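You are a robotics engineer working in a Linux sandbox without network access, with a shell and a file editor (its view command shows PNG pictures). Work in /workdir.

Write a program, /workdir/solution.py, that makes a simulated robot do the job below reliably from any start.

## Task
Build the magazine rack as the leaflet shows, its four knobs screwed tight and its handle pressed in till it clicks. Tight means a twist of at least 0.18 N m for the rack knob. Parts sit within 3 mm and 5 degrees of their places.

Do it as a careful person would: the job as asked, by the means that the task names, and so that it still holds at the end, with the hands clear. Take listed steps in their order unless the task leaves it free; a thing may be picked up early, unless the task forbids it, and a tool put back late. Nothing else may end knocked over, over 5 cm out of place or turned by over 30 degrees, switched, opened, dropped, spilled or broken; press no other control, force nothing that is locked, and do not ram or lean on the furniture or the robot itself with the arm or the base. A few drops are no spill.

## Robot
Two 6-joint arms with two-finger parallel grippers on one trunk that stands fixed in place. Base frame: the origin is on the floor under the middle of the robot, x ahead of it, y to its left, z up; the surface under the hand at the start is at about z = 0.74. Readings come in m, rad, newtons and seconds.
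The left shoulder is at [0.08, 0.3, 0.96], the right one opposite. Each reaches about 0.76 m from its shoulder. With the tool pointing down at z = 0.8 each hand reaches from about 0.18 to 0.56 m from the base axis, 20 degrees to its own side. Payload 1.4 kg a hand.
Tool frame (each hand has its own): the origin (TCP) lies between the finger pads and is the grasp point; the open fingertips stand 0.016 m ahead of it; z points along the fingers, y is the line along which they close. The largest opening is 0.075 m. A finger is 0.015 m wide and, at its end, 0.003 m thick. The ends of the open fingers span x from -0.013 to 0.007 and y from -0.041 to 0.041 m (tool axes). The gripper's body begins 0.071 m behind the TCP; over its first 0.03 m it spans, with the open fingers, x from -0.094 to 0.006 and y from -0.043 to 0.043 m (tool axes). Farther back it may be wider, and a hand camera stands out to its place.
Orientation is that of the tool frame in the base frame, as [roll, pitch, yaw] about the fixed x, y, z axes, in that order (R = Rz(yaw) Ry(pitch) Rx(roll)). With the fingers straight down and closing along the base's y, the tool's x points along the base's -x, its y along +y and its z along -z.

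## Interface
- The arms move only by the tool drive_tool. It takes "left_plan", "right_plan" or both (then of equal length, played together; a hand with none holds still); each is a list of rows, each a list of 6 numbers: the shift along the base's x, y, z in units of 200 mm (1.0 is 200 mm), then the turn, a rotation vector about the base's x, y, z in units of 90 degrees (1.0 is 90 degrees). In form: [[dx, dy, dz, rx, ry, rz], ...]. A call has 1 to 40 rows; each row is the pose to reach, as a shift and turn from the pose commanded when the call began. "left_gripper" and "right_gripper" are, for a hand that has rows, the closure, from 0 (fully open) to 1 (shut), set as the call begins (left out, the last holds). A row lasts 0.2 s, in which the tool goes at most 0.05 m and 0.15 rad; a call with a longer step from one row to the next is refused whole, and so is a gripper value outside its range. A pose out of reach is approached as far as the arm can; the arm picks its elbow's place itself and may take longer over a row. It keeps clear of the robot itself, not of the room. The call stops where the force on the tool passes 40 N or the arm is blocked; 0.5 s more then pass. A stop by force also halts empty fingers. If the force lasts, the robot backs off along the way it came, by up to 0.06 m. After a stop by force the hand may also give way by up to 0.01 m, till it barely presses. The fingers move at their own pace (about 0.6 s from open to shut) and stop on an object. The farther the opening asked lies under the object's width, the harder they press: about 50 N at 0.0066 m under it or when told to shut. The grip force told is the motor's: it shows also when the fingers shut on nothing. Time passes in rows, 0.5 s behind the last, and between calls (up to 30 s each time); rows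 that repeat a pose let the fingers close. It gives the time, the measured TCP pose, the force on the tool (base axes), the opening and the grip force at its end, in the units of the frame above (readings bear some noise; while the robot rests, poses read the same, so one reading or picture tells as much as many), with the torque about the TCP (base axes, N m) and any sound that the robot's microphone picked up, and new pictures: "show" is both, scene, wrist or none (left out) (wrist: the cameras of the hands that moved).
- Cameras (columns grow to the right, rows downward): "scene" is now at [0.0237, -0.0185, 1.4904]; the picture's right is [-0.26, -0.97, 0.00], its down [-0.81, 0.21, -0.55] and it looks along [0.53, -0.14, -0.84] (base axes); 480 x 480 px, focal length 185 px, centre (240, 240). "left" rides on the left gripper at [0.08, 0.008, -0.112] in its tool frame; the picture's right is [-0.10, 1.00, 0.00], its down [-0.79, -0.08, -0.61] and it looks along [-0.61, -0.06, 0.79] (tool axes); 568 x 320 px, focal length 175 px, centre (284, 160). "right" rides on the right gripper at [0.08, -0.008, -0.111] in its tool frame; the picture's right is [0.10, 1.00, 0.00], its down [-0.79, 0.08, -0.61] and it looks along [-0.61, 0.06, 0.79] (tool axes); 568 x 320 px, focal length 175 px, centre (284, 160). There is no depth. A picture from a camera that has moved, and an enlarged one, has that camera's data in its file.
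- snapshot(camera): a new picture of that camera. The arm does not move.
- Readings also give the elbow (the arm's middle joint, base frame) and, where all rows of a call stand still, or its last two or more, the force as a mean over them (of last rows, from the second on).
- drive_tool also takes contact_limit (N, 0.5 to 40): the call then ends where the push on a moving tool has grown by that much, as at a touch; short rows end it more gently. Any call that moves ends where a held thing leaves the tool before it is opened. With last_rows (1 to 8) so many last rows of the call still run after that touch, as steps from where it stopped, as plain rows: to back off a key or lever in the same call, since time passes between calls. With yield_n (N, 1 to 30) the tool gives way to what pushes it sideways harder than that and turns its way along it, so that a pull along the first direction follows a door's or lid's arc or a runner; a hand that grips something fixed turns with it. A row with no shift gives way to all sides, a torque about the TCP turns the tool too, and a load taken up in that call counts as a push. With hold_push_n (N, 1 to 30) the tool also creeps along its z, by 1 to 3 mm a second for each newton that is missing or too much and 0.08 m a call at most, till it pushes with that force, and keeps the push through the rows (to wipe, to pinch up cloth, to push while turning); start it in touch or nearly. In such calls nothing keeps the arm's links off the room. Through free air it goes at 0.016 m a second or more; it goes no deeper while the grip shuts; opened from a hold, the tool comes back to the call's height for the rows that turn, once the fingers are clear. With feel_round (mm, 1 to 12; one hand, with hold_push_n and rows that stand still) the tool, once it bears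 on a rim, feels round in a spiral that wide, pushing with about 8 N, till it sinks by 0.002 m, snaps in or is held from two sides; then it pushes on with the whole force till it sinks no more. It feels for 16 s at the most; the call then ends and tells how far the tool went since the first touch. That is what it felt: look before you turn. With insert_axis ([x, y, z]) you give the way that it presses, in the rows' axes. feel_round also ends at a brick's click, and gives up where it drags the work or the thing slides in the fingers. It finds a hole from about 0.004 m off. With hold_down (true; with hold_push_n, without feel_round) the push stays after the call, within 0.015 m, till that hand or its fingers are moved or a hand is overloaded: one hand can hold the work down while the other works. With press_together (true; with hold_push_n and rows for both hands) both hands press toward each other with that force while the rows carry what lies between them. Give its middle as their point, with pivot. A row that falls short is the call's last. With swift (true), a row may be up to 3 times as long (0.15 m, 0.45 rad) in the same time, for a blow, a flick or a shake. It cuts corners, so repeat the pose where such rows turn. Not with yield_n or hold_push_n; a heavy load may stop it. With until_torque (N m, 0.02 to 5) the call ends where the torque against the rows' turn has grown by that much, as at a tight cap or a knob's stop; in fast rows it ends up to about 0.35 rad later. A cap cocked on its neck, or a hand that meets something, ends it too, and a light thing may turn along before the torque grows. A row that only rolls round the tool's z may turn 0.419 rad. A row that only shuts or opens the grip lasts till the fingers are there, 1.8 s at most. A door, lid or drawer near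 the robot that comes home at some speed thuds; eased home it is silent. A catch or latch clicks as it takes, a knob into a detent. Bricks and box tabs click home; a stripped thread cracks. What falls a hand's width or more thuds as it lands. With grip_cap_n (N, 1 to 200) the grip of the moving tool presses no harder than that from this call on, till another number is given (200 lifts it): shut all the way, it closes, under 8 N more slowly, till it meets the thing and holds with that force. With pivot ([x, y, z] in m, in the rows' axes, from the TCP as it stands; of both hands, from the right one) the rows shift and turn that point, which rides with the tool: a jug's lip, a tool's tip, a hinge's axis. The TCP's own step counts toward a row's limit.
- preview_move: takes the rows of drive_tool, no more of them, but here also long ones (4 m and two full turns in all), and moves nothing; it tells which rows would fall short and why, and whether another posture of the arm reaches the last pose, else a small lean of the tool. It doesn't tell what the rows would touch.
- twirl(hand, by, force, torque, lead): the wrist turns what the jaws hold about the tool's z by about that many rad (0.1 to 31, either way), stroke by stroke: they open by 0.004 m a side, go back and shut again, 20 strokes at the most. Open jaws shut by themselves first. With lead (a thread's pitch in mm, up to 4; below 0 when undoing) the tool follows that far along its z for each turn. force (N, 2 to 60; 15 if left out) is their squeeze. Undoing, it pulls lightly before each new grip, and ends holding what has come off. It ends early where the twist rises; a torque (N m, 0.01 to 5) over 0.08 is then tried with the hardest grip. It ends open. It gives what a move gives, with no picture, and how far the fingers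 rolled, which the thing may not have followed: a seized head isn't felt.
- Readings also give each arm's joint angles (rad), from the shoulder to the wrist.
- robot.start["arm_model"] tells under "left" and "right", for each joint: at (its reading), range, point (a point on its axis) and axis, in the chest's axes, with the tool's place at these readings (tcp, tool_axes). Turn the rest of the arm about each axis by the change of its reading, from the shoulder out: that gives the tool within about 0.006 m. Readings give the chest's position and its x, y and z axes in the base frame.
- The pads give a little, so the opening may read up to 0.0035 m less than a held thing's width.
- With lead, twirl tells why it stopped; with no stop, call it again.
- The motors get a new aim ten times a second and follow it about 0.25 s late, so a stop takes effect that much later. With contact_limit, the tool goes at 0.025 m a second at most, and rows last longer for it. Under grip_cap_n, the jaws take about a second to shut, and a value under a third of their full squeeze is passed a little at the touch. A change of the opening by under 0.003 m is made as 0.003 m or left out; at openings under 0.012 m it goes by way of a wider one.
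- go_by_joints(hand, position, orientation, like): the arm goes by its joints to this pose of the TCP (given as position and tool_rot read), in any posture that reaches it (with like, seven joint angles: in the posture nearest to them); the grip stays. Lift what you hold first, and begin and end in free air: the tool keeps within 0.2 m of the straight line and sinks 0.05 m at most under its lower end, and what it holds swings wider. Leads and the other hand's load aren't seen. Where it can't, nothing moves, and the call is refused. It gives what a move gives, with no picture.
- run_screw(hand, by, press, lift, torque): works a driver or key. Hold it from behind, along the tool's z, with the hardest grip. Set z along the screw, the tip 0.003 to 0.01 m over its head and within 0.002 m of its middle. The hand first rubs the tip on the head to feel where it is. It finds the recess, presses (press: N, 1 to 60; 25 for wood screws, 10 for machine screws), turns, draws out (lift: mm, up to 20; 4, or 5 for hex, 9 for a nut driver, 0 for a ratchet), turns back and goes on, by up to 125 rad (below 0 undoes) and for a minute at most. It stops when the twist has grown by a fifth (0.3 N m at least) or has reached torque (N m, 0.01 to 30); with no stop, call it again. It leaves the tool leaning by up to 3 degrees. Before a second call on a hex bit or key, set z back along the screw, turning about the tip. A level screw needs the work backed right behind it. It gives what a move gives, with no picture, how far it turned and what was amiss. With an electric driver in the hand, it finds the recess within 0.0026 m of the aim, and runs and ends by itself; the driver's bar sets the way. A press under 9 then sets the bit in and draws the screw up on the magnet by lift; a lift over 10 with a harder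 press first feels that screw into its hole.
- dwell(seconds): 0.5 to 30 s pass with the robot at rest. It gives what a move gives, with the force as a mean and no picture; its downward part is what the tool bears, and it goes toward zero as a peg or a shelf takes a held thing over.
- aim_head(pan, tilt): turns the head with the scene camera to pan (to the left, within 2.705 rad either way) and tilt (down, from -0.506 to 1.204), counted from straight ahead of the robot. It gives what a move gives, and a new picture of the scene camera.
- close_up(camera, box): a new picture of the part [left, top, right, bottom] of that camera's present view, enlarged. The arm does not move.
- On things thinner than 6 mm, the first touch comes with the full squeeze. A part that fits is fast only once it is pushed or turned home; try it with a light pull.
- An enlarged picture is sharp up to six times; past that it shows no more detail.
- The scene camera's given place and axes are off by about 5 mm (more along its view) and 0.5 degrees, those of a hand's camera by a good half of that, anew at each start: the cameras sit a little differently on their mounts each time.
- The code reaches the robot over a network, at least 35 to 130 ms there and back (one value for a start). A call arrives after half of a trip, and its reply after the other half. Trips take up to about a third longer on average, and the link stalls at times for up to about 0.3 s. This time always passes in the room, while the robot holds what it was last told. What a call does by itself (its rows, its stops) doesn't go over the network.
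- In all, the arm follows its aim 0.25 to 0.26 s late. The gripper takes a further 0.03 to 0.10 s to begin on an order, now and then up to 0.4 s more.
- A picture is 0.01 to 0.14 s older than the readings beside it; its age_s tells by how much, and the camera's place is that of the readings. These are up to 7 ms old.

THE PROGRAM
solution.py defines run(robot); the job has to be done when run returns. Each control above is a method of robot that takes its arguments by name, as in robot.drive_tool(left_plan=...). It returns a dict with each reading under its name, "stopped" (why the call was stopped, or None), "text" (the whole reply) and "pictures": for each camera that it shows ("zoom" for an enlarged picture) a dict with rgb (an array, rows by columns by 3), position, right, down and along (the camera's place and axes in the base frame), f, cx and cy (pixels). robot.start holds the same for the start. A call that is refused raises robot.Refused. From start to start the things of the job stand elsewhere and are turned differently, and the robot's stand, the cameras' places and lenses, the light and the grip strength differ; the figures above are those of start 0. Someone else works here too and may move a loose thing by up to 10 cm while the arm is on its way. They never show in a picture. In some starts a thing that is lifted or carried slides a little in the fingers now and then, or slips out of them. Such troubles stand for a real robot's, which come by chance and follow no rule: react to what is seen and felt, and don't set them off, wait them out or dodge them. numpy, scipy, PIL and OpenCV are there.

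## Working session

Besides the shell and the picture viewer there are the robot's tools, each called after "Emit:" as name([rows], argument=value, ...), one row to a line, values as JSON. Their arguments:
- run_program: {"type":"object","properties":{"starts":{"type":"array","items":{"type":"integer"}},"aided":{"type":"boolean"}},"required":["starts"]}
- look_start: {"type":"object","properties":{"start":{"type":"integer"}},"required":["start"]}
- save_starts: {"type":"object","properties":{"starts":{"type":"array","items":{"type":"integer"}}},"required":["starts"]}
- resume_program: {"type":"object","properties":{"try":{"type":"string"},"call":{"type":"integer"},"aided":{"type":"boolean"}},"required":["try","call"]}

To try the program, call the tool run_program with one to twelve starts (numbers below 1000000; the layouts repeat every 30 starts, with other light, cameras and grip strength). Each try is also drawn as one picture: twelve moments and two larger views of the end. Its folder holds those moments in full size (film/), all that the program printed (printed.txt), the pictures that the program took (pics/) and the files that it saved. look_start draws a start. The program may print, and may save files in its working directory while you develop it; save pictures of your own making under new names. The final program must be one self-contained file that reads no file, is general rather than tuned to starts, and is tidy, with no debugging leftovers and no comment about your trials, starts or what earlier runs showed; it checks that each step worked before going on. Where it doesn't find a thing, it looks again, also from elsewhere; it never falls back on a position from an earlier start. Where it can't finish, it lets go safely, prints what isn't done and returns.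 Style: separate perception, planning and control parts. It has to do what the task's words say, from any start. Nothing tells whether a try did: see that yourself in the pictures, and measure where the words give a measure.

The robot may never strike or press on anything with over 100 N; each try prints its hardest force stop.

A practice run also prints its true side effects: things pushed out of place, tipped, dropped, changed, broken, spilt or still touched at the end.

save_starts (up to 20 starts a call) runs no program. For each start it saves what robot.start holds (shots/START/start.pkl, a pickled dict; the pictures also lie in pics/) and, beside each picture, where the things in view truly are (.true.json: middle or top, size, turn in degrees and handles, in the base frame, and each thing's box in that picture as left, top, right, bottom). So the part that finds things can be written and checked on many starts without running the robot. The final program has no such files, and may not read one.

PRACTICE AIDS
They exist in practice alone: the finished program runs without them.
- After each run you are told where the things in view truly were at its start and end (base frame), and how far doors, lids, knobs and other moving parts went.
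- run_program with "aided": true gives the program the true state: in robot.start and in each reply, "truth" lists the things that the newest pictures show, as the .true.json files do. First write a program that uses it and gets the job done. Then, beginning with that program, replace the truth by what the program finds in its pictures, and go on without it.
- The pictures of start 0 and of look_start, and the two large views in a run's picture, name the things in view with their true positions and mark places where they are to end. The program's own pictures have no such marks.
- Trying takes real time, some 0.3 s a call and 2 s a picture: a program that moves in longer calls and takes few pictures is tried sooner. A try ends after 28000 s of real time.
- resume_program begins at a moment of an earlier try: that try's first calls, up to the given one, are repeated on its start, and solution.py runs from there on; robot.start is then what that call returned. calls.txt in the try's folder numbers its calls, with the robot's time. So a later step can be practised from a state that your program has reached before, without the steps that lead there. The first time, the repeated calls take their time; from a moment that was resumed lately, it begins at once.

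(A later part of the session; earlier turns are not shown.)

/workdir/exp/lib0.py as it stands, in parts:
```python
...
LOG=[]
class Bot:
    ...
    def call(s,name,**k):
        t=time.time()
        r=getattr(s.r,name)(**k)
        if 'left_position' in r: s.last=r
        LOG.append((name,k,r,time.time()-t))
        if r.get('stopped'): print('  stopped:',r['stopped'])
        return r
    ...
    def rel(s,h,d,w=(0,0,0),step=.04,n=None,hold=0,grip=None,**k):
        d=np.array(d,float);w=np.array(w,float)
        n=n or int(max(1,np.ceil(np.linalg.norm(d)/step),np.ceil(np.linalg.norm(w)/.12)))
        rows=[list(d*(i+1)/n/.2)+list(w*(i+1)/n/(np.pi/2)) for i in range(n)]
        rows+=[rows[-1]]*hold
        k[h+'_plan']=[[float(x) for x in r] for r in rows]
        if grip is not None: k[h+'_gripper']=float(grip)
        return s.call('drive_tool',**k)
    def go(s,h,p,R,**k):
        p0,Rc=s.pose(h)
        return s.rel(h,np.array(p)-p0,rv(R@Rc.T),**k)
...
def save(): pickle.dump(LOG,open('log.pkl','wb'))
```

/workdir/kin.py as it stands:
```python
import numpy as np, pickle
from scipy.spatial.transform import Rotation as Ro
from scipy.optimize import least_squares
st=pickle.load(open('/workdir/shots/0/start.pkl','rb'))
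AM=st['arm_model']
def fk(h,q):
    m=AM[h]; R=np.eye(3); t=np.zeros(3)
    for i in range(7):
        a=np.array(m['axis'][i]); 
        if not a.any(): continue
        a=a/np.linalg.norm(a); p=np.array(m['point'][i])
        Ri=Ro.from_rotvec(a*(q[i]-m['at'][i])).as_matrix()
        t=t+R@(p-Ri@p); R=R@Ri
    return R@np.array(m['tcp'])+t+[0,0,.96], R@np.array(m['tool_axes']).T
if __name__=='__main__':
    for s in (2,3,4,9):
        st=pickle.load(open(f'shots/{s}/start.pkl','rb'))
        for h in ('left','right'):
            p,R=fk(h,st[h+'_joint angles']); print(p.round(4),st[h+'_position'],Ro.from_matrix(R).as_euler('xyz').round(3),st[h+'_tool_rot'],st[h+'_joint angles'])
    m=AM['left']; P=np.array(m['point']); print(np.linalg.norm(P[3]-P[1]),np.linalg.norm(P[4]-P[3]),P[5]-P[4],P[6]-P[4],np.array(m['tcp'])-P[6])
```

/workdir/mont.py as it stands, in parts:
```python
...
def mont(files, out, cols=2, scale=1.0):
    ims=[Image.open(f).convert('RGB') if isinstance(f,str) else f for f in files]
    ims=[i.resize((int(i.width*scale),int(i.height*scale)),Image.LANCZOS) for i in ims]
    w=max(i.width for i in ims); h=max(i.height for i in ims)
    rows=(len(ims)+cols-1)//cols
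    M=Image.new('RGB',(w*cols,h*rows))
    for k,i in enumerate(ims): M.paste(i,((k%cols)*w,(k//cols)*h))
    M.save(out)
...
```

```bash
cd /workdir && mkdir -p src && cat > src/p1_model.py <<'EOF'
"""Builds the magazine rack: base, eight spindles, two rails, four knobs, handle.

The file has five parts:
  MODELS      shapes of the parts and of the hands, and the arms' kinematics
  PERCEPTION  finds the things by colour and fits their outlines in the pictures
  PLANNING    chooses grips, places and paths that are in reach and clear
  CONTROL     drives the arms, correcting their readings by what the cameras show
  JOB         the leaflet's steps, each checked before the next

Poses are 4 x 4 matrices, twists are (shift, rotation vector), units are m, rad and N.
"""
import itertools

import cv2
import numpy as np
from scipy.spatial import ConvexHull
from scipy.spatial.transform import Rotation

# =============================================================================
# MODELS
# =============================================================================

MM = 0.001
DEG = np.pi / 180
UP = np.array([0.0, 0.0, 1.0])
TABLE_Z = 0.74


class Trouble(Exception):
    """A step did not work; it may be tried again."""


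def shift(x=0.0, y=0.0, z=0.0):
    pose = np.eye(4)
    pose[:3, 3] = x, y, z
    return pose


def turn(x=0.0, y=0.0, z=0.0):
    pose = np.eye(4)
    pose[:3, :3] = cv2.Rodrigues(np.array([x, y, z], float))[0]
    return pose


def inverse(pose):
    return np.linalg.inv(pose)


def apply(pose, points):
    return np.asarray(points, float) @ pose[:3, :3].T + pose[:3, 3]


def from_twist(twist):
    return shift(*twist[:3]) @ turn(*twist[3:])


def to_twist(pose):
    return np.r_[pose[:3, 3], Rotation.from_matrix(pose[:3, :3]).as_rotvec()]


def difference(start, end):
    """The shift and turn, in base axes, that lead from one pose to another."""
    return np.r_[end[:3, 3] - start[:3, 3], to_twist(end @ inverse(start))[3:]]


def displaced(pose, twist):
    """The pose shifted and turned about its own origin, in base axes."""
    return shift(*(pose[:3, 3] + twist[:3])) @ turn(*twist[3:]) @ shift(*-pose[:3, 3]) @ pose


def on_table(x, y, yaw=0.0):
    return shift(x, y, TABLE_Z) @ turn(z=yaw)


def yaw_of(pose):
    return np.arctan2(pose[1, 0], pose[0, 0])


def lean_of(pose):
    return np.arccos(np.clip(pose[2, 2], -1, 1))


def wrap(angle, period=2 * np.pi):
    return (angle + period / 2) % period - period / 2


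def norm(vectors):
    return np.linalg.norm(vectors, axis=-1)


def unit(vectors):
    return vectors / np.maximum(norm(vectors), 1e-12)[..., None]


class Solid:
    """A convex piece of one material."""

    def __init__(self, corners, material):
        self.corners = np.asarray(corners, float)
        self.material = material
        hull = ConvexHull(self.corners)
        faces = hull.equations
        self.planes = np.unique(faces.round(7) + 0.0, axis=0)
        points, steps, owners, sides = [], [], [], []
        for i, neighbours in enumerate(hull.neighbors):
            for k, j in enumerate(neighbours):
                if j > i and faces[i, :3] @ faces[j, :3] < 0.9999:
                    a, b = self.corners[np.delete(hull.simplices[i], k)]
                    count = int(np.ceil(norm(b - a) / (1.5 * MM)))
                    points.append(a + np.outer(np.arange(count) + 0.5, b - a) / count)
                    steps.append(np.tile((b - a) / count, (count, 1)))
                    owners.append(np.full(count, len(sides)))
                    sides.append([faces[i], faces[j]])
        self.edge_points, self.edge_steps = np.vstack(points), np.vstack(steps)
        self.edge_owners, self.edge_sides = np.concatenate(owners), np.array(sides)
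        self.middle = self.corners.mean(0)

    def outline(self, eye):
        """Points on the silhouette seen from the eye, and the steps between them."""
        facing = self.edge_sides @ np.r_[eye, 1] > 0
        chosen = (facing[:, 0] != facing[:, 1])[self.edge_owners]
        return self.edge_points[chosen], self.edge_steps[chosen]

    def depths(self, eye, rays):
        """How far along each ray the solid begins; infinite where it is missed."""
        slope = rays @ self.planes[:, :3].T + 1e-12
        crossing = -(self.planes @ np.r_[eye, 1]) / slope
        near = np.where(slope < 0, crossing, -np.inf).max(1)
        far = np.where(slope > 0, crossing, np.inf).min(1)
        return np.where((near < far) & (near > 0), near, np.inf)


GREEN, WALNUT, BEECH, BRASS, BLUE, BLACK, HOLE, WHITE, UNKNOWN = range(9)


def block(low, high, material):
    return Solid(list(itertools.product(*zip(low, high))), material)


def lathe(profile, material, pose=np.eye(4), facets=20):
    """A body of revolution about z from (height, radius) pairs."""
    angles = np.arange(facets) * 2 * np.pi / facets
    return Solid(apply(pose, [(r * np.cos(a), r * np.sin(a), z) for z, r in profile for a in angles]), material)


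def rod(start, end, radius, material, facets=20):
    along = np.subtract(end, start)
    axis = unit(np.cross(UP, along)) * np.arccos(unit(along)[2])
    return lathe([(0, radius), (norm(along), radius)], material, shift(*start) @ turn(*axis), facets)


def hole(x, y, z, radius):
    return rod((x, y, z), (x, y, z + 0.05 * MM), radius, HOLE)


def slab(size, material):
    return block((-size[0] / 2, -size[1] / 2, 0), (size[0] / 2, size[1] / 2, size[2]), material)


def beads_along(start, end, radius):
    """Spheres (x, y, z, radius) that stand for a rod when paths are checked."""
    count = int(norm(np.subtract(end, start)) / (10 * MM)) + 2
    return np.c_[np.linspace(start, end, count), np.full(count, radius)]


def beads_over(size):
    """Spheres that stand for the top of a slab."""
    radius = 10 * MM
    xs, ys = (np.linspace(radius - s / 2, s / 2 - radius, int(s / (15 * MM)) + 1) for s in size[:2])
    return np.array([(x, y, size[2] - radius, radius + MM) for x in xs for y in ys])


class Shape:
    """Solids for the cameras, beads for path checks, and the footprint on the table."""

    def __init__(self, solids, beads=(), size=None):
        self.solids = list(solids)
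        self.beads = np.vstack([np.zeros((0, 4)), *beads])
        self.size = size


class Body:
    """A frame, with or without a shape, that may ride on another."""

    def __init__(self, name, shape=None, pose=np.eye(4), parent=None):
        self.name, self.shape, self.local, self.parent = name, shape, pose, parent

    @property
    def pose(self):
        return self.local if self.parent is None else self.parent.pose @ self.local

    @property
    def place(self):
        return self.pose[:3, 3]

    def put(self, pose, parent=None):
        self.local = pose if parent is None else inverse(parent.pose) @ pose
        self.parent = parent

    def rides_on(self, other):
        return self is other or (self.parent is not None and self.parent.rides_on(other))

    def beads(self, pose=None):
        beads = self.shape.beads
        return np.c_[apply(self.pose if pose is None else pose, beads[:, :3]), beads[:, 3]]


# ---- The kit. Each part has its origin under its middle and x along its length.

BASE_SIZE = (0.310, 0.156, 0.022)
RAIL_SIZE = (0.304, 0.024, 0.020)
TRAY_SIZE = (0.194, 0.110, 0.032)
STAND_SIZE = (0.260, 0.060, 0.046)
KNOB_SIZE = (0.026, 0.026, 0.022)
ROW_Y, POST_X, LEG_X = 0.058, 0.135, 0.110
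POST_TOP, STUD_TOP, POST_WIDTH = 0.136, 0.166, 0.016
SPINDLE_LENGTH, SPINDLE_WIDTH = 0.140, 0.012
GRIP_HEIGHT, GRIP_WIDTH = 0.220, 0.022
POSTS = [(x, y) for x in (-POST_X, POST_X) for y in (-ROW_Y, ROW_Y)]
SPINDLE_HOLES = [(x, y) for x in (-0.081, -0.027, 0.027, 0.081) for y in (-ROW_Y, ROW_Y)]
TRAY_HOLES = [(x, y) for x in (-0.072, -0.024, 0.024, 0.072) for y in (-0.030, 0.030)]
TRAY_FLOOR, STAND_FLOOR = 0.007, 0.006


def base_shape():
    top = BASE_SIZE[2]
    solids, beads = [slab(BASE_SIZE, WALNUT)], [beads_over(BASE_SIZE)]
    solids += [hole(x, y, top, 5.9 * MM) for x, y in SPINDLE_HOLES]
    solids += [hole(x, 0, top, 5.0 * MM) for x in (-LEG_X, LEG_X)]
    for x, y in POSTS:
        stud = [(POST_TOP, 3 * MM), (STUD_TOP - MM, 3 * MM), (STUD_TOP, 2 * MM)]
        solids += [rod((x, y, top), (x, y, POST_TOP), POST_WIDTH / 2, WALNUT), lathe(stud, BRASS, shift(x, y), 12)]
        beads += [beads_along((x, y, top), (x, y, POST_TOP - 4 * MM), POST_WIDTH / 2),
                  beads_along((x, y, POST_TOP), (x, y, STUD_TOP - 3 * MM), 3 * MM)]
    return Shape(solids, beads, BASE_SIZE)


def handle_shape():
    radius, bend, half_grip = 5 * MM, 0.030, 0.055
    ends = (-half_grip, 0, GRIP_HEIGHT), (half_grip, 0, GRIP_HEIGHT)
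    solids, beads = [rod(*ends, GRIP_WIDTH / 2, WALNUT)], [beads_along(*ends, GRIP_WIDTH / 2)]
    for side in (-1, 1):
        arc = [(side * (LEG_X - bend + bend * np.cos(a)), 0, GRIP_HEIGHT - bend + bend * np.sin(a))
               for a in np.linspace(0, np.pi / 2, 5)]
        line = [(side * LEG_X, 0, 0), *arc, (side * half_grip, 0, GRIP_HEIGHT)]
        solids += [rod(a, b, radius, BRASS, 16) for a, b in zip(line, line[1:])]
        line[0] = (side * LEG_X, 0, radius)
        beads += [beads_along(a, b, radius) for a, b in zip(line, line[1:])]
    return Shape(solids, beads, (2 * (LEG_X + radius), GRIP_WIDTH, GRIP_HEIGHT + GRIP_WIDTH / 2))


BASE = base_shape()
HANDLE = handle_shape()
RAIL = Shape([slab(RAIL_SIZE, WALNUT)] + [hole(x, 0, RAIL_SIZE[2], 3.4 * MM) for x in (-POST_X, POST_X)],
             [beads_over(RAIL_SIZE)], RAIL_SIZE)
TRAY = Shape([slab(TRAY_SIZE, BLUE)], [beads_over(TRAY_SIZE)], TRAY_SIZE)
STAND = Shape([slab(STAND_SIZE, BLUE)], [beads_over(STAND_SIZE)], STAND_SIZE)
SPINDLE = Shape([lathe(np.array([(0, 4), (3.5, 6), (136.5, 6), (140, 4)]) * MM, BEECH)],
                [beads_along((0, 0, 6 * MM), (0, 0, SPINDLE_LENGTH - 6 * MM), 6 * MM)],
                (SPINDLE_WIDTH, SPINDLE_WIDTH, SPINDLE_LENGTH))
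KNOB = Shape([lathe(np.array([(0, 12), (3, 13.2), (16, 13.2), (22, 10)]) * MM, BRASS)],
             [[(0, 0, 10 * MM, 14 * MM)]], KNOB_SIZE)

# ---- The hand, in its tool frame.

MAX_OPENING = 0.075
FINGERTIP = 0.016
# Cuts through a finger: z, the x of its far edge and its thickness; the near edge is straight.
FINGER_CUTS = np.array([(16, -5, 3.1), (3, -16.8, 5.2), (-10, -24.5, 7.5), (-51, -60, 24.5), (-60, -70, 26)]) * MM
FINGER_EDGE = 6.4 * MM
# The housing, the wrist, the camera and the camera's bracket, by opposite corners.
HAND_BLOCKS = np.array([[(-94, -43, -101), (6, 43, -66)], [(-94, -33, -200), (-10, 33, -101)],
                        [(70, -24, -140), (106, 24, -102)], [(-10, -14, -145), (70, 14, -112)]]) * MM


def finger_shape(side):
    cuts = [[(x, side * y, z) for x in (far, FINGER_EDGE) for y in (0, thick)] for z, far, thick in FINGER_CUTS]
    return Shape(Solid(a + b, BLACK) for a, b in zip(cuts, cuts[1:]))


def tool_pose(place, heading, tilt):
    """The tool leaning from straight down toward a heading; its camera is on the side it comes from."""
    return shift(*place) @ turn(z=heading) @ turn(y=np.pi - tilt)


class Kinematics:
    """One arm: yaw, shoulder, elbow, wrist pitch, wrist yaw and roll."""

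    OFFSET, UPPER, FORE, CROOK, LINK = 0.020, 0.264, 0.2522, 0.240, 0.074
    WRIST = np.array([-0.042, 0.0, -0.1668])
    LOW = np.array([-2.5, -1.536, 0.35, -1.536, -1.536, -2.059])
    HIGH = np.array([2.5, 2.059, 3.054, 1.536, 1.536, 2.059])

    def __init__(self, foot):
        self.foot = np.asarray(foot, float)

    def heading_to(self, place):
        return np.arctan2(place[1] - self.foot[1], place[0] - self.foot[0])

    def joints(self, pose):
        """The joint angles for a tool pose, whatever their limits; the arm is straight where it falls short."""
        wrist = apply(pose, self.WRIST) - self.foot
        yaw = np.arctan2(wrist[1], wrist[0])
        m = (turn(z=-yaw) @ pose)[:3, :3] * (-1, 1, -1)
        pitch, side, roll = np.arctan2(m[0, 2], m[2, 2]), -np.arcsin(np.clip(m[1, 2], -1, 1)), np.arctan2(*m[1, :2])
        out = np.hypot(*wrist[:2]) - self.OFFSET + self.LINK * np.sin(pitch)
        up = wrist[2] + self.LINK * np.cos(pitch)
        cosine = (out ** 2 + up ** 2 - self.UPPER ** 2 - self.FORE ** 2) / (2 * self.UPPER * self.FORE)
        bend = np.arccos(np.clip(cosine, -1, 1))
        shoulder = np.arctan2(out, up) - np.arctan2(self.FORE * np.sin(bend), self.UPPER + self.FORE * np.cos(bend))
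        elbow = bend + self.CROOK
        return np.array([yaw, shoulder, elbow, pitch + np.pi - shoulder - elbow, side, roll])

    def margin(self, pose):
        """How far the joints stay from their limits; below zero the pose is out of reach."""
        joints = self.joints(pose)
        room = np.minimum(joints - self.LOW, self.HIGH - joints)
        return (room * (1, 1, 0.4, 1, 1, 1)).min()

    def links(self, joints):
        """The frames of the upper arm, the forearm, the wrist link and the tool."""
        upper = shift(*self.foot) @ turn(z=joints[0]) @ shift(x=self.OFFSET) @ turn(y=joints[1])
        fore = upper @ shift(z=self.UPPER) @ turn(y=joints[2] - self.CROOK)
        link = fore @ shift(z=self.FORE) @ turn(y=joints[3] + self.CROOK)
        tool = link @ shift(z=self.LINK) @ turn(x=-joints[4]) @ turn(z=-joints[5]) @ shift(*-self.WRIST)
        return upper, fore, link, tool

    def jacobian(self, joints):
        """The tool's twist, in its own axes, for each radian of each joint."""
        back = inverse(self.links(joints)[3])
        return np.array([to_twist(back @ self.links(joints + step)[3]) for step in np.eye(6) * 1e-4]).T / 1e-4


class Hand:
    """An arm as the cameras see it: the tool frame and all that moves with it."""

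    def __init__(self, side, foot):
        self.side = side
        self.kinematics = Kinematics(foot)
        self.tool = Body(side + " hand", Shape(block(*corners, UNKNOWN) for corners in HAND_BLOCKS))
        self.camera = Body(side, parent=self.tool)
        self.fingers = [Body("finger", finger_shape(sign), parent=self.tool) for sign in (-1, 1)]
        lengths = (Kinematics.UPPER, Kinematics.FORE, Kinematics.LINK)
        self.limbs = [Body("limb", Shape([rod((0, 0, -0.04), (0, 0, length + 0.035), 0.05, UNKNOWN, 8)]))
                      for length in lengths]
        self.opening = MAX_OPENING

    def set(self, pose, opening):
        self.tool.local, self.opening = pose, opening
        for finger, sign in zip(self.fingers, (-1, 1)):
            finger.local = shift(y=sign * opening / 2)
        for limb, frame in zip(self.limbs, self.kinematics.links(self.kinematics.joints(pose))):
            limb.local = frame

    def bodies(self):
        return [self.tool] + self.fingers + self.limbs


EOF
cat > src/p2_fit.py <<'EOF'
# =============================================================================
# PERCEPTION
# =============================================================================

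# Colours as log(R/G), log(B/G) and log brightness against the table, scaled by their spread.
COLOUR_SCALE = np.array([1 / 0.07, 1 / 0.12, 1 / 0.4], np.float32)
COLOURS = COLOUR_SCALE * np.array([
    (-0.25, -0.17, 0.0),  # GREEN
    (0.31, -0.18, -0.4),  # WALNUT
    (0.17, -0.28, 0.4),  # BEECH
    (0.22, -0.80, -0.1),  # BRASS
    (-0.14, 0.15, -0.1),  # BLUE
    (0.00, 0.03, -0.7),  # BLACK
    (0.31, -0.18, -1.4),  # HOLE
    (0.00, 0.00, 0.55),  # WHITE
    (0.00, 0.00, 0.3),  # UNKNOWN
], np.float32)


def colour_features(rgb):
    logs = np.log(rgb + np.float32(6))
    return np.stack([logs[..., 0] - logs[..., 1], logs[..., 2] - logs[..., 1], logs[..., 1]], -1) * COLOUR_SCALE


def pick(image, pixels):
    """The image at an array (n, m, 2) of fractional pixels."""
    return cv2.remap(image, pixels.astype(np.float32), None, cv2.INTER_LINEAR, borderMode=cv2.BORDER_REPLICATE)


def camera_pose(picture):
    """Where the robot believes the camera of a picture to be."""
    u, _, vt = np.linalg.svd(np.array([picture["right"], picture["down"], picture["along"]]).T)
    pose = shift(*picture["position"])
    pose[:3, :3] = u @ vt
    return pose


class View:
    """A picture and the camera frame that took it."""

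    def __init__(self, picture, camera):
        self.camera = camera
        self.rgb = cv2.GaussianBlur(np.asarray(picture["rgb"], np.float32), (0, 0), 0.7)
        self.focal = picture["f"]
        self.centre = np.array([picture["cx"], picture["cy"]]) - 0.5
        self.size = np.array(self.rgb.shape[1::-1])

    def project(self, points):
        """Pixels and depths of points in the base frame."""
        local = apply(inverse(self.camera.pose), points)
        return local[..., :2] / np.maximum(local[..., 2:], 1e-3) * self.focal + self.centre, local[..., 2]

    def rays(self, pixels):
        """Base frame directions of unit depth through pixels."""
        return np.c_[(pixels - self.centre) / self.focal, np.ones(len(pixels))] @ self.camera.pose[:3, :3].T

    def shows(self, pixels, border=4):
        return ((pixels > border) & (pixels < self.size - 1 - border)).all(-1)

    def flow(self, points):
        """Pixels moved for each metre that points move: (n, 2, 3)."""
        pixels, depth = self.project(points)
        axes = self.camera.pose[:3, :3].T
        return (self.focal * axes[:2] - (pixels - self.centre)[:, :, None] * axes[2]) / depth[:, None, None]

    def cast(self, pixels, bodies):
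        """The depth and material that the model puts at each pixel."""
        depth, material = np.full(len(pixels), np.inf), np.full(len(pixels), UNKNOWN)
        rays = np.c_[(pixels - self.centre) / self.focal, np.ones(len(pixels))]
        for body in bodies:
            seen_from = inverse(body.pose) @ self.camera.pose
            eye, axes = seen_from[:3, 3], seen_from[:3, :3]
            for solid in body.shape.solids:
                corners = (solid.corners - eye) @ axes
                flat = corners[:, :2] / np.maximum(corners[:, 2:], 1e-6)
                near = np.flatnonzero(((rays[:, :2] >= flat.min(0)) & (rays[:, :2] <= flat.max(0))).all(1)
                                      | (corners[:, 2].min() < 0 < corners[:, 2].max()))
                if len(near):
                    hit = solid.depths(eye, rays[near] @ axes.T)
                    first = hit < depth[near]
                    depth[near[first]], material[near[first]] = hit[first], solid.material
        return depth, material


class Outline:
    """Points along the edges that some bodies should show in a view, with the colour step across each."""

    SPACING = 5.0

    def __init__(self, view, bodies, scenery):
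        self.view, self.bodies = view, bodies
        rows = [np.zeros((0, 8))]
        for number, body in enumerate(bodies):
            pose = body.pose
            eye = apply(inverse(pose), view.camera.place)
            for solid in body.shape.solids:
                local, steps = solid.outline(eye)
                inward = unit(solid.middle - local) * 1e-4
                (pixels, ahead, inside), depth = view.project(apply(pose, [local, local + steps, local + inward]))
                length = norm(ahead - pixels) * (view.shows(pixels) & (depth[0] > 0.03))
                spacing = np.clip(length.sum() / 24, self.SPACING / 2.5, 2 * self.SPACING)
                chosen = np.diff(np.r_[0, np.cumsum(length) // spacing]) > 0
                normal = unit(ahead - pixels)[:, ::-1] * (1, -1)
                normal *= np.sign(((pixels - inside) * normal).sum(1))[:, None]
                rows.append(np.c_[local, normal, depth[0], np.tile((number, solid.material), (len(local), 1))][chosen])
        rows = np.vstack(rows)
        self.local, self.normal, self.owner = rows[:, :3], rows[:, 3:5], rows[:, 6].astype(int)
        depth, own = rows[:, 5], rows[:, 7].astype(int)
        pixels = view.project(self.points())[0]
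        found, material = view.cast(np.vstack([pixels - self.normal, pixels + 2.5 * self.normal]), scenery)
        (inner_depth, outer_depth), (inner, outer) = np.split(found, 2), np.split(material, 2)
        slack = 3 * MM + 8 * depth / view.focal
        keep = (inner == own) & (outer != own) & (np.minimum(inner_depth, outer_depth) > depth - slack)
        keep &= (outer != UNKNOWN) | (own != BLACK) | np.isinf(outer_depth)
        self.local, self.normal, self.owner = self.local[keep], self.normal[keep], self.owner[keep]
        self.inner, self.outer = own[keep], outer[keep]
        step = COLOURS[self.inner] - COLOURS[self.outer]
        step[(self.outer == UNKNOWN) & (self.inner != BLACK), 2] = 0
        self.step = step / (step ** 2).sum(1, keepdims=True)
        self.matched = np.zeros(len(self.owner), bool)

    def points(self):
        points = np.zeros_like(self.local)
        for number, body in enumerate(self.bodies):
            points[self.owner == number] = apply(body.pose, self.local[self.owner == number])
        return points

    def motion(self, freedoms):
        """Pixels of the points, and their motion (n, 2, k) for each free parameter."""
        points = self.points()
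        flow, columns = self.view.flow(points), []
        for frame, spread in freedoms.items():
            sign = np.array([int(body.rides_on(frame)) - self.view.camera.rides_on(frame) for body in self.bodies])
            axes = frame.pose[:3, :3]
            twist = np.concatenate([flow @ axes, np.cross((points - frame.place)[:, None], flow) @ axes], 2)
            columns.append(twist @ spread * sign[self.owner, None, None])
        return self.view.project(points)[0], np.concatenate(columns, 2)

    def agreement(self, features, pixels, reach, chosen):
        """How well the colour steps at trial pixels (trials, n, 2) agree with the expected ones."""
        offset = self.normal[chosen] * reach
        steps = pick(features, pixels - offset) - pick(features, pixels + offset)
        return np.clip(np.einsum("tnc,nc->tn", steps, self.step[chosen]), -0.3, 0.8).sum(1)

    def search(self, pixels, reach):
        """The distance along each normal to the picture's edge, and whether there is one."""
        ticks = np.arange(-2 * np.ceil(reach) - 7, 2 * np.ceil(reach) + 8) / 2
        rgb = pick(self.view.rgb, pixels[:, None] + self.normal[:, None] * ticks[:, None])
        features = colour_features(rgb)
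        score = np.einsum("ntc,nc->nt", features[:, :-8] - features[:, 8:], self.step)
        hue_error = norm(features[:, :-8, :2] - COLOURS[self.inner, None, :2])
        score *= (hue_error < np.where(np.isin(self.inner, (BRASS, HOLE)), 8.0, 3.3)[:, None])
        ticks, rows = ticks[4:-4], np.arange(len(pixels))
        slope = norm(rgb[:, 2:-6] - rgb[:, 6:-2])
        best = (np.minimum(score, 1.2) * np.sqrt(slope) * np.exp(-0.3 * (ticks / reach) ** 2)).argmax(1)
        peak = (slope * (abs(np.arange(len(ticks)) - best[:, None]) <= 2)).argmax(1).clip(1, len(ticks) - 2)
        before, at, after = (slope[rows, peak + k] for k in (-1, 0, 1))
        offset = ticks[peak] + 0.25 * np.clip((before - after) / np.minimum(before - 2 * at + after, -1e-6), -2, 2)
        return offset, (score[rows, best] > 0.3) & (at > 5) & (abs(offset) <= reach)


def freedom(shifts=0.0, turns=0.0):
    """How far a frame may be off, as standard deviations along and about its own axes."""
    spread = np.diag(np.r_[np.broadcast_to(shifts, 3), np.broadcast_to(turns, 3)])
    return spread[:, spread.any(0)]


def carried_over(spread, pose):
    """The spread of a frame, as that of another which has the given pose in it."""
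    axes = pose[:3, :3].T
    return np.vstack([axes @ (spread[:3] + np.cross(spread[3:].T, pose[:3, 3]).T), axes @ spread[3:]])


def sliding(body, shifts, turns):
    """The freedom of a body to slide and spin on a level surface."""
    return carried_over(freedom((shifts, shifts, 0), (0, 0, turns)), shift(*-body.place) @ body.pose)


class Fit:
    """Moves the free frames, each within its spread, till the outlines of the bodies lie on the pictures' edges."""

    EDGE_NOISE = 1.0

    def __init__(self, views, bodies, scenery, freedoms):
        self.views, self.bodies, self.scenery, self.freedoms = views, bodies, scenery, freedoms
        self.origins = {frame: frame.local for frame in freedoms}
        ends = np.cumsum([spread.shape[1] for spread in freedoms.values()])
        self.slots = {frame: slice(end - freedoms[frame].shape[1], end) for frame, end in zip(freedoms, ends)}
        self.values, self.covariance = np.zeros(ends[-1]), np.eye(ends[-1])
        self.random = np.random.default_rng(0)
        self._trace()
        for frame in freedoms:
            self._seek(frame)
        for reaches in ((5, 4), (3, 2.5, 2, 2)):
            self._trace()
            for reach in reaches:
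                self._refine(reach)

    def _trace(self):
        outlines = [Outline(view, self.bodies, self.scenery) for view in self.views]
        self.outlines = [outline for outline in outlines if len(outline.owner)]

    def _set(self, values):
        self.values = values
        for frame, spread in self.freedoms.items():
            frame.local = self.origins[frame] @ from_twist(spread @ values[self.slots[frame]])

    def _seek(self, frame):
        """Random search for one frame, from blurred pictures to sharp ones."""
        later = list(self.freedoms)[list(self.freedoms).index(frame) + 1:]
        parts = []
        for outline in self.outlines:
            pixels, motion = outline.motion({frame: self.freedoms[frame]})
            chosen = np.flatnonzero(motion.any((1, 2)))
            if len(chosen) > 5 and not any(outline.view.camera.rides_on(other) for other in later):
                chosen = chosen[::len(chosen) // 200 + 1]
                parts.append((outline, chosen, pixels[chosen], motion[chosen], colour_features(outline.view.rgb)))
        count = self.freedoms[frame].shape[1]
        mean, scatter = np.zeros(count), 1.3 * np.eye(count)
        for _ in range(9 if parts else 0):
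            trials = mean + self.random.normal(size=(400, count)) @ scatter.T
            scores, widest = -0.5 * (trials ** 2).sum(1), 0
            for outline, chosen, pixels, motion, features in parts:
                spread = np.sqrt(((motion @ scatter) ** 2).sum((1, 2)).mean() / 2)
                blur, widest = np.clip(0.4 * spread, 1, 8), max(widest, spread)
                moved = pixels + (motion @ trials.T).transpose(2, 0, 1)
                scores += outline.agreement(cv2.GaussianBlur(features, (0, 0), blur), moved, 1 + blur, chosen)
            best = trials[np.argsort(-scores)[:30]]
            mean = best[:15].mean(0)
            scatter = np.linalg.cholesky((best - mean).T @ (best - mean) / len(best) + 0.05 * scatter @ scatter.T)
            if widest < 2.5:
                break
        values = self.values.copy()
        values[self.slots[frame]] = mean
        self._set(values)

    def _refine(self, reach):
        """One robust least squares step toward the edges within reach."""
        slopes, offsets = [np.zeros((0, len(self.values)))], [np.zeros(0)]
        for outline in self.outlines:
            pixels, motion = outline.motion(self.freedoms)
            offset, found = outline.search(pixels, reach)
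            outline.matched = found & (abs(offset) < 1.5)
            slopes.append(np.einsum("nc,nck->nk", outline.normal, motion)[found])
            offsets.append(offset[found])
        slopes, offsets, step = np.vstack(slopes), np.concatenate(offsets), np.zeros(len(self.values))
        for scale in (reach, reach / 2, reach / 3, reach / 4):
            weighted = slopes.T / (1 + ((offsets - slopes @ step) / scale) ** 2) / self.EDGE_NOISE ** 2
            self.covariance = np.linalg.inv(weighted @ slopes + np.eye(len(step)))
            step = self.covariance @ (weighted @ offsets - self.values)
        self._set(self.values + step)

    def undo(self):
        self._set(np.zeros_like(self.values))

    def result(self, frame):
        """The twist by which a frame was moved, and its covariance."""
        spread, slot = self.freedoms[frame], self.slots[frame]
        return spread @ self.values[slot], spread @ self.covariance[slot, slot] @ spread.T

    def counts(self, bodies=None, view=None):
        """How many outline points were found in the pictures, and how many were expected."""
        numbers = [k for k, body in enumerate(self.bodies) if bodies is None or body in bodies]
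        marks = [o.matched[np.isin(o.owner, numbers)] for o in self.outlines if view in (None, o.view)]
        return sum(int(m.sum()) for m in marks), sum(len(m) for m in marks)

    def share(self, bodies=None, view=None):
        found, expected = self.counts(bodies, view)
        return found / max(expected, 12)


EOF
cat > dev.py <<'EOF'
import glob, pickle, sys, time, os
import numpy as np
np.set_printoptions(suppress=True,precision=4,linewidth=170)
for _f in sorted(glob.glob('/workdir/src/p*.py')): exec(compile(open(_f).read(),_f,'exec'))
def overlay(fit,scale=2):
    ims=[]
    for v in fit.views:
        im=cv2.resize(v.rgb.clip(0,255).astype(np.uint8),None,fx=scale,fy=scale,interpolation=cv2.INTER_CUBIC)
        for o in fit.outlines:
            if o.view is v:
                for p,m in zip(v.project(o.points())[0],o.matched):
                    cv2.circle(im,tuple(int(x) for x in (((p+.5)*scale-.5)*16).round()),16,(0,255,255) if m else (255,0,0),-1,cv2.LINE_AA,4)
        ims.append(im)
    return ims
def show(ims,out='pics/m1.png',cols=2,scale=1.):
    from mont import mont; from PIL import Image
    mont([Image.fromarray(i) for i in ims],out,cols,scale)
def tw(x): return np.r_[x[:3]*1000,np.degrees(x[3:])].round(2)
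EOF
cat > exp/e3.py <<'EOF'
def run(robot):
    b=Bot(robot); LOG.append(('start',{},robot.start,0))
    r=b.call('aim_head',pan=0.,tilt=1.05); S=r['pictures']['scene']
    def zoom(X,size=80):
        d=np.array(X)-S['position'];z=d@S['along'];u=S['cx']+S['f']*(d@S['right'])/z;v=S['cy']+S['f']*(d@S['down'])/z
        size=int(size)
        b.call('close_up',camera='scene',box=[int(u-size/2),int(v-size/2),int(u-size/2)+size,int(v-size/2)+size])
    for y in (.3,-.3): zoom([.5,y,.74],S['f']*.9)
    b.rel('right',[0,0,0],grip=.6,hold=2)
    b.rel('right',[0,.02,.04]);b.rel('right',[-.02,.02,.05]);b.rel('left',[0,0,.07])
    b.go('right',[.25,-.27,1.03],tool(5,15),grip=0)
    for h,sg in (('left',1),('right',-1)):
        r=b.go(h,[.2,.48*sg,1.03],tool(50*sg,10))
    for y in (.3,-.3): zoom([.5,y,.74],S['f']*.9)
    T=robot.start['truth'];c=lambda n:np.mean([t['centre'] for t in T if t['name']==n],0)
    for n in ('magazine rack base','spindle','rack rail','rack handle'): zoom(c(n),S['f']*.45)
    for h,sg in (('left',1),('right',-1)):
        b.go(h,[.25,.27*sg,1.03],tool(-5*sg,15))
        b.go(h,[.33,.1*sg,.96],tool(-30*sg,0))
        b.call('snapshot',camera=h)
        b.call('close_up',camera=h,box=[184,112,384,225])
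        b.go(h,[.42,.05*sg,.95],tool(-40*sg,15))
        b.call('snapshot',camera=h)
        if sg>0:
            b.go(h,[.25,.27*sg,1.03],tool(-5*sg,15))
    save()
EOF
cat exp/lib0.py exp/e3.py > solution.py; python3 -c "
from dev import *
import kin
K=Kinematics([.06,.3,.96])
for q in ([.3,.5,0,1.2,.9,1.2,.7],[-.5,.1,0,2,.2,2.2,-1.7]):
    p,R=kin.fk('left',q);T=shift(*p);T[:3,:3]=R;j=K.joints(T);print(j,tw(difference(T,K.links(j)[3])))
"
```

```text
[-0.3022  0.4918  1.2125  0.895  -0.3697  0.7021] [-0.  0.  0.  0. -0.  0.]
[ 0.5037  0.0951  2.0007  0.2025  0.6264 -1.703 ] [-0. -0.  0.  0. -0.  0.]
```

Emit:
run_program(starts=[4,5,8,15,12], aided=true)

```text
start 4: the program ran to its end; ended at 27 s after 29 calls; force stops 0; side effects: none; picture: runs/005_start4/film.png
truly, at the start (base frame, m): magazine rack base middle [0.564, 0.092, 0.823], turned 17.0 degrees; spindle middle [0.431, 0.412, 0.817], turned -67.0 degrees; spindle middle [0.45, 0.368, 0.817], turned -67.0 degrees; spindle middle [0.469, 0.324, 0.817], turned -67.0 degrees; spindle middle [0.488, 0.28, 0.817], turned -67.0 degrees; spindle middle [0.486, 0.436, 0.817], turned -67.0 degrees; spindle middle [0.505, 0.392, 0.817], turned -67.0 degrees; spindle middle [0.524, 0.348, 0.817], turned -67.0 degrees; spindle middle [0.543, 0.304, 0.817], turned -67.0 degrees; rack rail middle [0.561, -0.159, 0.75], turned -10.0 degrees; rack rail middle [0.565, -0.242, 0.75], turned -2.0 degrees; rack knob middle [0.61, 0.289, 0.751], turned -93.0 degrees; rack knob middle [0.359, 0.356, 0.751], turned 88.0 degrees; rack knob middle [0.542, -0.088, 0.751], turned -89.0 degrees; rack knob middle [0.4, -0.086, 0.751], turned -68.0 degrees; rack handle middle [0.492, -0.347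, 0.862], turned 16.0 degrees
truly, at the end (base frame, m): magazine rack base middle [0.564, 0.092, 0.823], turned 17.0 degrees; spindle middle [0.431, 0.412, 0.817], turned -67.0 degrees; spindle middle [0.45, 0.368, 0.817], turned -67.0 degrees; spindle middle [0.469, 0.324, 0.817], turned -67.0 degrees; spindle middle [0.488, 0.28, 0.817], turned -67.0 degrees; spindle middle [0.486, 0.436, 0.817], turned -67.0 degrees; spindle middle [0.524, 0.348, 0.817], turned -67.0 degrees; spindle middle [0.543, 0.304, 0.817], turned -67.0 degrees; rack rail middle [0.561, -0.159, 0.75], turned -10.0 degrees; rack rail middle [0.565, -0.242, 0.75], turned -2.0 degrees; rack knob middle [0.61, 0.289, 0.751], turned -93.0 degrees; rack knob middle [0.359, 0.356, 0.751], turned 88.0 degrees; rack knob middle [0.542, -0.088, 0.751], turned -89.0 degrees; rack knob middle [0.4, -0.086, 0.751], turned -68.0 degrees; rack handle middle [0.492, -0.347, 0.862], turned 16.0 degrees; handle holder middle [0.492, -0.345, 0.763], turned 16.0 degrees

start 5: the program ran to its end; ended at 25 s after 29 calls; force stops 0; side effects: none; picture: runs/005_start5/film.png
truly, at the start (base frame, m): magazine rack base middle [0.539, 0.0, 0.823], turned 79.0 degrees; spindle middle [0.467, 0.373, 0.817], turned -121.0 degrees; spindle middle [0.442, 0.332, 0.817], turned -121.0 degrees; spindle middle [0.417, 0.291, 0.817], turned -121.0 degrees; spindle middle [0.543, 0.383, 0.817], turned -121.0 degrees; spindle middle [0.518, 0.342, 0.817], turned -121.0 degrees; spindle middle [0.493, 0.301, 0.817], turned -121.0 degrees; spindle middle [0.468, 0.26, 0.817], turned -121.0 degrees; rack rail middle [0.502, -0.211, 0.75], turned -1.0 degrees; rack rail middle [0.409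, -0.28, 0.75], turned 6.0 degrees; rack knob middle [0.37, 0.161, 0.751], turned -122.0 degrees; rack knob middle [0.278, -0.129, 0.751], turned -123.0 degrees; rack knob middle [0.319, 0.165, 0.751], turned -98.0 degrees; rack knob middle [0.389, -0.151, 0.751], turned 66.0 degrees; rack handle middle [0.576, -0.382, 0.861], turned -10.0 degrees; spindle holder middle [0.48, 0.337, 0.756], turned -121.0 degrees
truly, at the end (base frame, m): magazine rack base middle [0.539, 0.0, 0.823], turned 79.0 degrees; spindle middle [0.442, 0.332, 0.817], turned -121.0 degrees; spindle middle [0.417, 0.291, 0.817], turned -121.0 degrees; spindle middle [0.543, 0.383, 0.817], turned -121.0 degrees; spindle middle [0.518, 0.342, 0.817], turned -121.0 degrees; spindle middle [0.493, 0.301, 0.817], turned -121.0 degrees; spindle middle [0.468, 0.26, 0.817], turned -121.0 degrees; rack rail middle [0.502, -0.211, 0.75], turned -1.0 degrees; rack rail middle [0.409, -0.28, 0.75], turned 6.0 degrees; rack knob middle [0.37, 0.161, 0.751], turned -122.0 degrees; rack knob middle [0.278, -0.129, 0.751], turned -123.0 degrees; rack knob middle [0.319, 0.165, 0.751], turned -98.0 degrees; rack knob middle [0.389, -0.151, 0.751], turned 66.0 degrees; rack handle middle [0.576, -0.382, 0.861], turned -10.0 degrees; spindle holder middle [0.48, 0.337, 0.756], turned -121.0 degrees; magazine rack leaflet middle [0.8, 0.05, 0.873], turned -94.0 degrees

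start 8: the program ran to its end; ended at 25 s after 29 calls; force stops 0; side effects: none; picture: runs/005_start8/film.png
truly, at the start (base frame, m): magazine rack base middle [0.591, -0.08, 0.823], turned -96.0 degrees; spindle middle [0.532, 0.313, 0.817], turned -117.0 degrees; spindle middle [0.51, 0.271, 0.817], turned -117.0 degrees; spindle middle [0.488, 0.228, 0.817], turned -117.0 degrees; spindle middle [0.466, 0.185, 0.817], turned -117.0 degrees; spindle middle [0.586, 0.286, 0.817], turned -117.0 degrees; spindle middle [0.564, 0.243, 0.817], turned -117.0 degrees; spindle middle [0.542, 0.201, 0.817], turned -117.0 degrees; spindle middle [0.52, 0.158, 0.817], turned -117.0 degrees; rack rail middle [0.551, -0.323, 0.75], turned 174.0 degrees; rack rail middle [0.563, -0.384, 0.75], turned 1.0 degrees; rack knob middle [0.375, -0.248, 0.751], turned -109.0 degrees; rack knob middle [0.45, -0.209, 0.751], turned -1.0 degrees; rack knob middle [0.397, -0.017, 0.751], turned -179.0 degrees; rack knob middle [0.414, -0.15, 0.751], turned 23.0 degrees; rack handle middle [0.563, -0.493, 0.861], turned 16.0 degrees
truly, at the end (base frame, m): magazine rack base middle [0.591, -0.08, 0.823], turned -96.0 degrees; spindle middle [0.532, 0.313, 0.817], turned -117.0 degrees; spindle middle [0.51, 0.271, 0.817], turned -117.0 degrees; spindle middle [0.488, 0.228, 0.817], turned -117.0 degrees; spindle middle [0.466, 0.185, 0.817], turned -117.0 degrees; spindle middle [0.586, 0.286, 0.817], turned -117.0 degrees; spindle middle [0.564, 0.243, 0.817], turned -117.0 degrees; spindle middle [0.542, 0.201, 0.817], turned -117.0 degrees; spindle middle [0.52, 0.158, 0.817], turned -117.0 degrees; rack rail middle [0.551, -0.323, 0.75], turned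 174.0 degrees; rack rail middle [0.563, -0.384, 0.75], turned 1.0 degrees; rack knob middle [0.375, -0.248, 0.751], turned -109.0 degrees; rack knob middle [0.45, -0.209, 0.751], turned -1.0 degrees; rack knob middle [0.397, -0.017, 0.751], turned -179.0 degrees; rack knob middle [0.414, -0.15, 0.751], turned 23.0 degrees; rack handle middle [0.563, -0.493, 0.861], turned 16.0 degrees

start 15: the program ran to its end; ended at 26 s after 29 calls; force stops 0; side effects: none; picture: runs/005_start15/film.png
truly, at the start (base frame, m): magazine rack base middle [0.529, 0.069, 0.823], turned 172.0 degrees; spindle middle [0.408, 0.41, 0.817], turned -87.0 degrees; spindle middle [0.411, 0.362, 0.817], turned -87.0 degrees; spindle middle [0.414, 0.315, 0.817], turned -87.0 degrees; spindle middle [0.416, 0.267, 0.817], turned -87.0 degrees; spindle middle [0.468, 0.414, 0.817], turned -87.0 degrees; spindle middle [0.471, 0.366, 0.817], turned -87.0 degrees; spindle middle [0.473, 0.318, 0.817], turned -87.0 degrees; spindle middle [0.476, 0.27, 0.817], turned -87.0 degrees; rack rail middle [0.46, -0.221, 0.75], turned 0.0 degrees; rack rail middle [0.482, -0.271, 0.75], turned -3.0 degrees; rack knob middle [0.325, 0.31, 0.751], turned 95.0 degrees; rack knob middle [0.327, 0.211, 0.751], turned 5.0 degrees; rack knob middle [0.523, -0.07, 0.751], turned 174.0 degrees; rack knob middle [0.598, -0.098, 0.751], turned -20.0 degrees; rack handle middle [0.457, -0.37, 0.862], turned -11.0 degrees
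truly, at the end (base frame, m): magazine rack base middle [0.529, 0.069, 0.823], turned 172.0 degrees; spindle middle [0.408, 0.41, 0.817], turned -87.0 degrees; spindle middle [0.411, 0.362, 0.817], turned -87.0 degrees; spindle middle [0.414, 0.315, 0.817], turned -87.0 degrees; spindle middle [0.416, 0.267, 0.817], turned -87.0 degrees; spindle middle [0.473, 0.318, 0.817], turned -87.0 degrees; spindle middle [0.476, 0.27, 0.817], turned -87.0 degrees; rack rail middle [0.46, -0.221, 0.75], turned 0.0 degrees; rack rail middle [0.482, -0.271, 0.75], turned -3.0 degrees; rack knob middle [0.325, 0.31, 0.751], turned 95.0 degrees; rack knob middle [0.327, 0.211, 0.751], turned 5.0 degrees; rack knob middle [0.523, -0.07, 0.751], turned 174.0 degrees; rack knob middle [0.598, -0.098, 0.751], turned -20.0 degrees; rack handle middle [0.457, -0.37, 0.862], turned -11.0 degrees; spindle holder middle [0.442, 0.34, 0.756], turned -87.0 degrees; handle holder middle [0.457, -0.368, 0.763], turned -11.0 degrees

start 12: the program ran to its end; ended at 25 s after 29 calls; force stops 0; side effects: none; picture: runs/005_start12/film.png
truly, at the start (base frame, m): magazine rack base middle [0.571, -0.061, 0.823], turned -108.0 degrees; spindle middle [0.484, 0.331, 0.817], turned -115.0 degrees; spindle middle [0.464, 0.287, 0.817], turned -115.0 degrees; spindle middle [0.444, 0.244, 0.817], turned -115.0 degrees; spindle middle [0.424, 0.2, 0.817], turned -115.0 degrees; spindle middle [0.539, 0.306, 0.817], turned -115.0 degrees; spindle middle [0.519, 0.262, 0.817], turned -115.0 degrees; spindle middle [0.499, 0.219, 0.817], turned -115.0 degrees; spindle middle [0.479, 0.175, 0.817], turned -115.0 degrees; rack rail middle [0.492, -0.264, 0.75], turned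 2.0 degrees; rack rail middle [0.533, -0.333, 0.75], turned 1.0 degrees; rack knob middle [0.392, 0.044, 0.751], turned -57.0 degrees; rack knob middle [0.327, 0.002, 0.751], turned 68.0 degrees; rack knob middle [0.316, 0.125, 0.751], turned -82.0 degrees; rack knob middle [0.39, -0.139, 0.751], turned -54.0 degrees; rack handle middle [0.59, -0.421, 0.861], turned 12.0 degrees
truly, at the end (base frame, m): magazine rack base middle [0.571, -0.061, 0.823], turned -108.0 degrees; spindle middle [0.484, 0.331, 0.817], turned -115.0 degrees; spindle middle [0.464, 0.287, 0.817], turned -115.0 degrees; spindle middle [0.444, 0.244, 0.817], turned -115.0 degrees; spindle middle [0.424, 0.2, 0.817], turned -115.0 degrees; spindle middle [0.539, 0.306, 0.817], turned -115.0 degrees; spindle middle [0.519, 0.262, 0.817], turned -115.0 degrees; spindle middle [0.499, 0.219, 0.817], turned -115.0 degrees; spindle middle [0.479, 0.175, 0.817], turned -115.0 degrees; rack rail middle [0.492, -0.264, 0.75], turned 2.0 degrees; rack rail middle [0.533, -0.333, 0.75], turned 1.0 degrees; rack knob middle [0.392, 0.044, 0.751], turned -57.0 degrees; rack knob middle [0.327, 0.002, 0.751], turned 68.0 degrees; rack knob middle [0.316, 0.125, 0.751], turned -82.0 degrees; rack knob middle [0.39, -0.139, 0.751], turned -54.0 degrees; rack handle middle [0.59, -0.421, 0.861], turned 12.0 degrees
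```

```bash
cd /workdir; ls runs
```

```text
002_start0
003_start0
004_start0
005_start12
005_start15
005_start4
005_start5
005_start8
```

```bash
cd /workdir && cat > src/p3_map.py <<'EOF'
class TopView:
    """The scene pictures laid out on the table, each cell named by its material."""

    CELL = 2 * MM
    CORNER = np.array([0.14, -0.80])
    CELLS = (480, 800)

    def __init__(self, views, height):
        grid = np.stack(np.meshgrid(*map(np.arange, self.CELLS), indexing="ij"), -1)
        self.places = self.CORNER + grid * self.CELL
        points = np.dstack([self.places, np.full(self.CELLS, TABLE_Z + height)])
        self.labels = np.full(self.CELLS, UNKNOWN)
        inset = np.zeros(self.CELLS)
        for view in views:
            pixels = view.project(points)[0]
            depth_in = np.minimum(pixels, view.size - 1 - pixels).min(-1)
            features = colour_features(pick(view.rgb, pixels))
            green = (norm(features[..., :2] - COLOURS[GREEN, :2]) < 2.2) & (depth_in > 0)
            if green.any():
                features -= np.median(features[green], 0) - COLOURS[GREEN]
            better = depth_in > inset
            self.labels[better], inset[better] = self._classify(features[better]), depth_in[better]

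    @staticmethod
    def _classify(features):
        kinds = np.array([GREEN, WALNUT, BEECH, BRASS, BLUE, BLACK, WHITE])
        weights = np.tile([1.0, 1.0, 0.6], (len(kinds), 1))
        weights[BRASS] = 0.5, 0.6, 0.3
        return kinds[np.argmin([norm((features - COLOURS[k]) * w) for k, w in zip(kinds, weights)], 0)]

    def mask(self, *materials):
        return np.isin(self.labels, materials).astype(np.float32)

    def blobs(self, mask, thinnest):
        """The places of each connected patch, largest first."""
        cells = max(int(thinnest / self.CELL), 1) | 1
        opened = cv2.morphologyEx(mask.astype(np.uint8), cv2.MORPH_OPEN,
                                  cv2.getStructuringElement(cv2.MORPH_ELLIPSE, (cells, cells)))
        count, numbers = cv2.connectedComponents(opened)
        return sorted((self.places[numbers == k] for k in range(1, count)), key=len, reverse=True)

    def within(self, points):
        """The mask of the convex hull of some places."""
        cells = ((np.asarray(points)[:, :2] - self.CORNER) / self.CELL).round().astype(np.int32)
        hull = cv2.convexHull(np.ascontiguousarray(cells[:, ::-1]))
        return cv2.fillConvexPoly(np.zeros(self.CELLS, np.uint8), hull, 1) > 0

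    def best_rectangle(self, mask, size):
        """The pose at which a rectangle best covers the mask, and the share of it that is covered."""
        half = int(np.hypot(*size[:2]) / 2 / self.CELL) + 8
        x, y = np.mgrid[-half:half + 1, -half:half + 1] * self.CELL
        best = (-np.inf, None)
        for yaw in np.arange(-90, 90, 2) * DEG:
            beyond = np.maximum(abs(x * np.cos(yaw) + y * np.sin(yaw)) - size[0] / 2,
                                abs(y * np.cos(yaw) - x * np.sin(yaw)) - size[1] / 2) - 3 * MM
            kernel = np.where(beyond < 0, 1.0, -0.5 * (beyond < 8 * MM)) / (beyond < 0).sum()
            _, score, _, (column, row) = cv2.minMaxLoc(cv2.filter2D(mask, -1, kernel.astype(np.float32)))
            if score > best[0]:
                best = (score, on_table(*self.places[row, column], yaw))
        return best[1], best[0]


def footprint(pose, size, margin=0.0):
    return apply(pose, np.array([(1, 1, 0), (-1, 1, 0), (-1, -1, 0), (1, -1, 0)]) * (np.array(size) / 2 + margin))


EOF
cat > exp/a5.py <<'EOF'
from dev import *
PAL=np.array([(0,120,0),(140,60,20),(255,200,150),(255,255,0),(0,80,255),(0,0,0),(0,0,0),(255,255,255),(128,128,128)],np.uint8)
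ims=[];ov=[]
for s in (4,5,8,12,15):
    L=pickle.load(open(f'runs/005_start{s}/log.pkl','rb'))
    Z=[l[2]['pictures']['zoom'] for l in L if l[0]=='close_up']
    cam=Body('scene',pose=camera_pose(Z[0]))
    t=time.time();top=TopView([View(z,cam) for z in Z[2:4]],.011);print(time.time()-t)
    ims.append(PAL[top.labels][::-1,::-1])
    if s==4: ims.append(PAL[TopView([View(z,cam) for z in Z[:2]],.011).labels][::-1,::-1])
    T=L[0][2]['truth'];B=[]
    for t in T:
        sh={'magazine rack base':BASE,'rack rail':RAIL,'rack knob':KNOB,'rack handle':STAND}.get(t['name'])
        if sh: B.append(Body(t['name'],sh,on_table(*t['centre'][:2],t['yaw']*DEG)))
    sp=[t for t in T if t['name']=='spindle'];c=np.mean([t['centre'] for t in sp],0) if s!=5 else (.48,.337)
    tray=Body('tray',TRAY,on_table(*c[:2],sp[0]['yaw']*DEG))
    hd=Body('handle',HANDLE,shift(z=STAND_FLOOR),[b for b in B if b.shape is STAND][0])
    B.append(tray);A=B+[hd]+[Body('sp',SPINDLE,shift(x,y,TRAY_FLOOR),tray) for x,y in TRAY_HOLES]
    t=time.time()
    f=Fit([View(z,cam) for z in Z[4:8]],A,A,{cam:freedom(.006,.6*DEG),**{b:sliding(b,.002,1*DEG) for b in B},hd:freedom(.001,1*DEG)})
    print(s,time.time()-t,tw(f.result(cam)[0]),tw(np.sqrt(np.diag(f.result(cam)[1]))))
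    print([(b.name[-6:],f.counts([b]),tw(f.result(b)[0])[[0,1,5]].round(1).tolist()) for b in B+[hd]])
    if s in(5,15): o=overlay(f);ov+=[o[0],o[3]] if s==15 else [o[1],o[3]]
show(ims,'pics/m1.png',3,.7);show(ov,'pics/m2.png',2,.8)
EOF
PYTHONPATH=. python3 exp/a5.py; grep -ho "'magazine rack leaflet'[^}]*" <(python3 -c "
import pickle
for l in pickle.load(open('/workdir/runs/005_start5/log.pkl','rb')): print(l[2]['truth'])") | head -1
```

```text
'magazine rack leaflet', 'centre': [0.8, 0.05, 0.873], 'size': [0.42, 0.193, 0.265], 'yaw': -94.0, 'tilt': 0, 'foot_top_z': [0.74, 1.005]Traceback (most recent call last):
  File "/workdir/exp/a5.py", line 1, in <module>
    from dev import *
  File "/workdir/dev.py", line 4, in <module>
    for _f in sorted(glob.glob('/workdir/src/p*.py')): exec(compile(open(_f).read(),_f,'exec'))
                                                       ~~~~^^^^^^^^^^^^^^^^^^^^^^^^^^^^^^^^^^^^
  File "/workdir/src/p1_model.py", line 14, in <module>
    import cv2
ModuleNotFoundError: No module named 'cv2'
```

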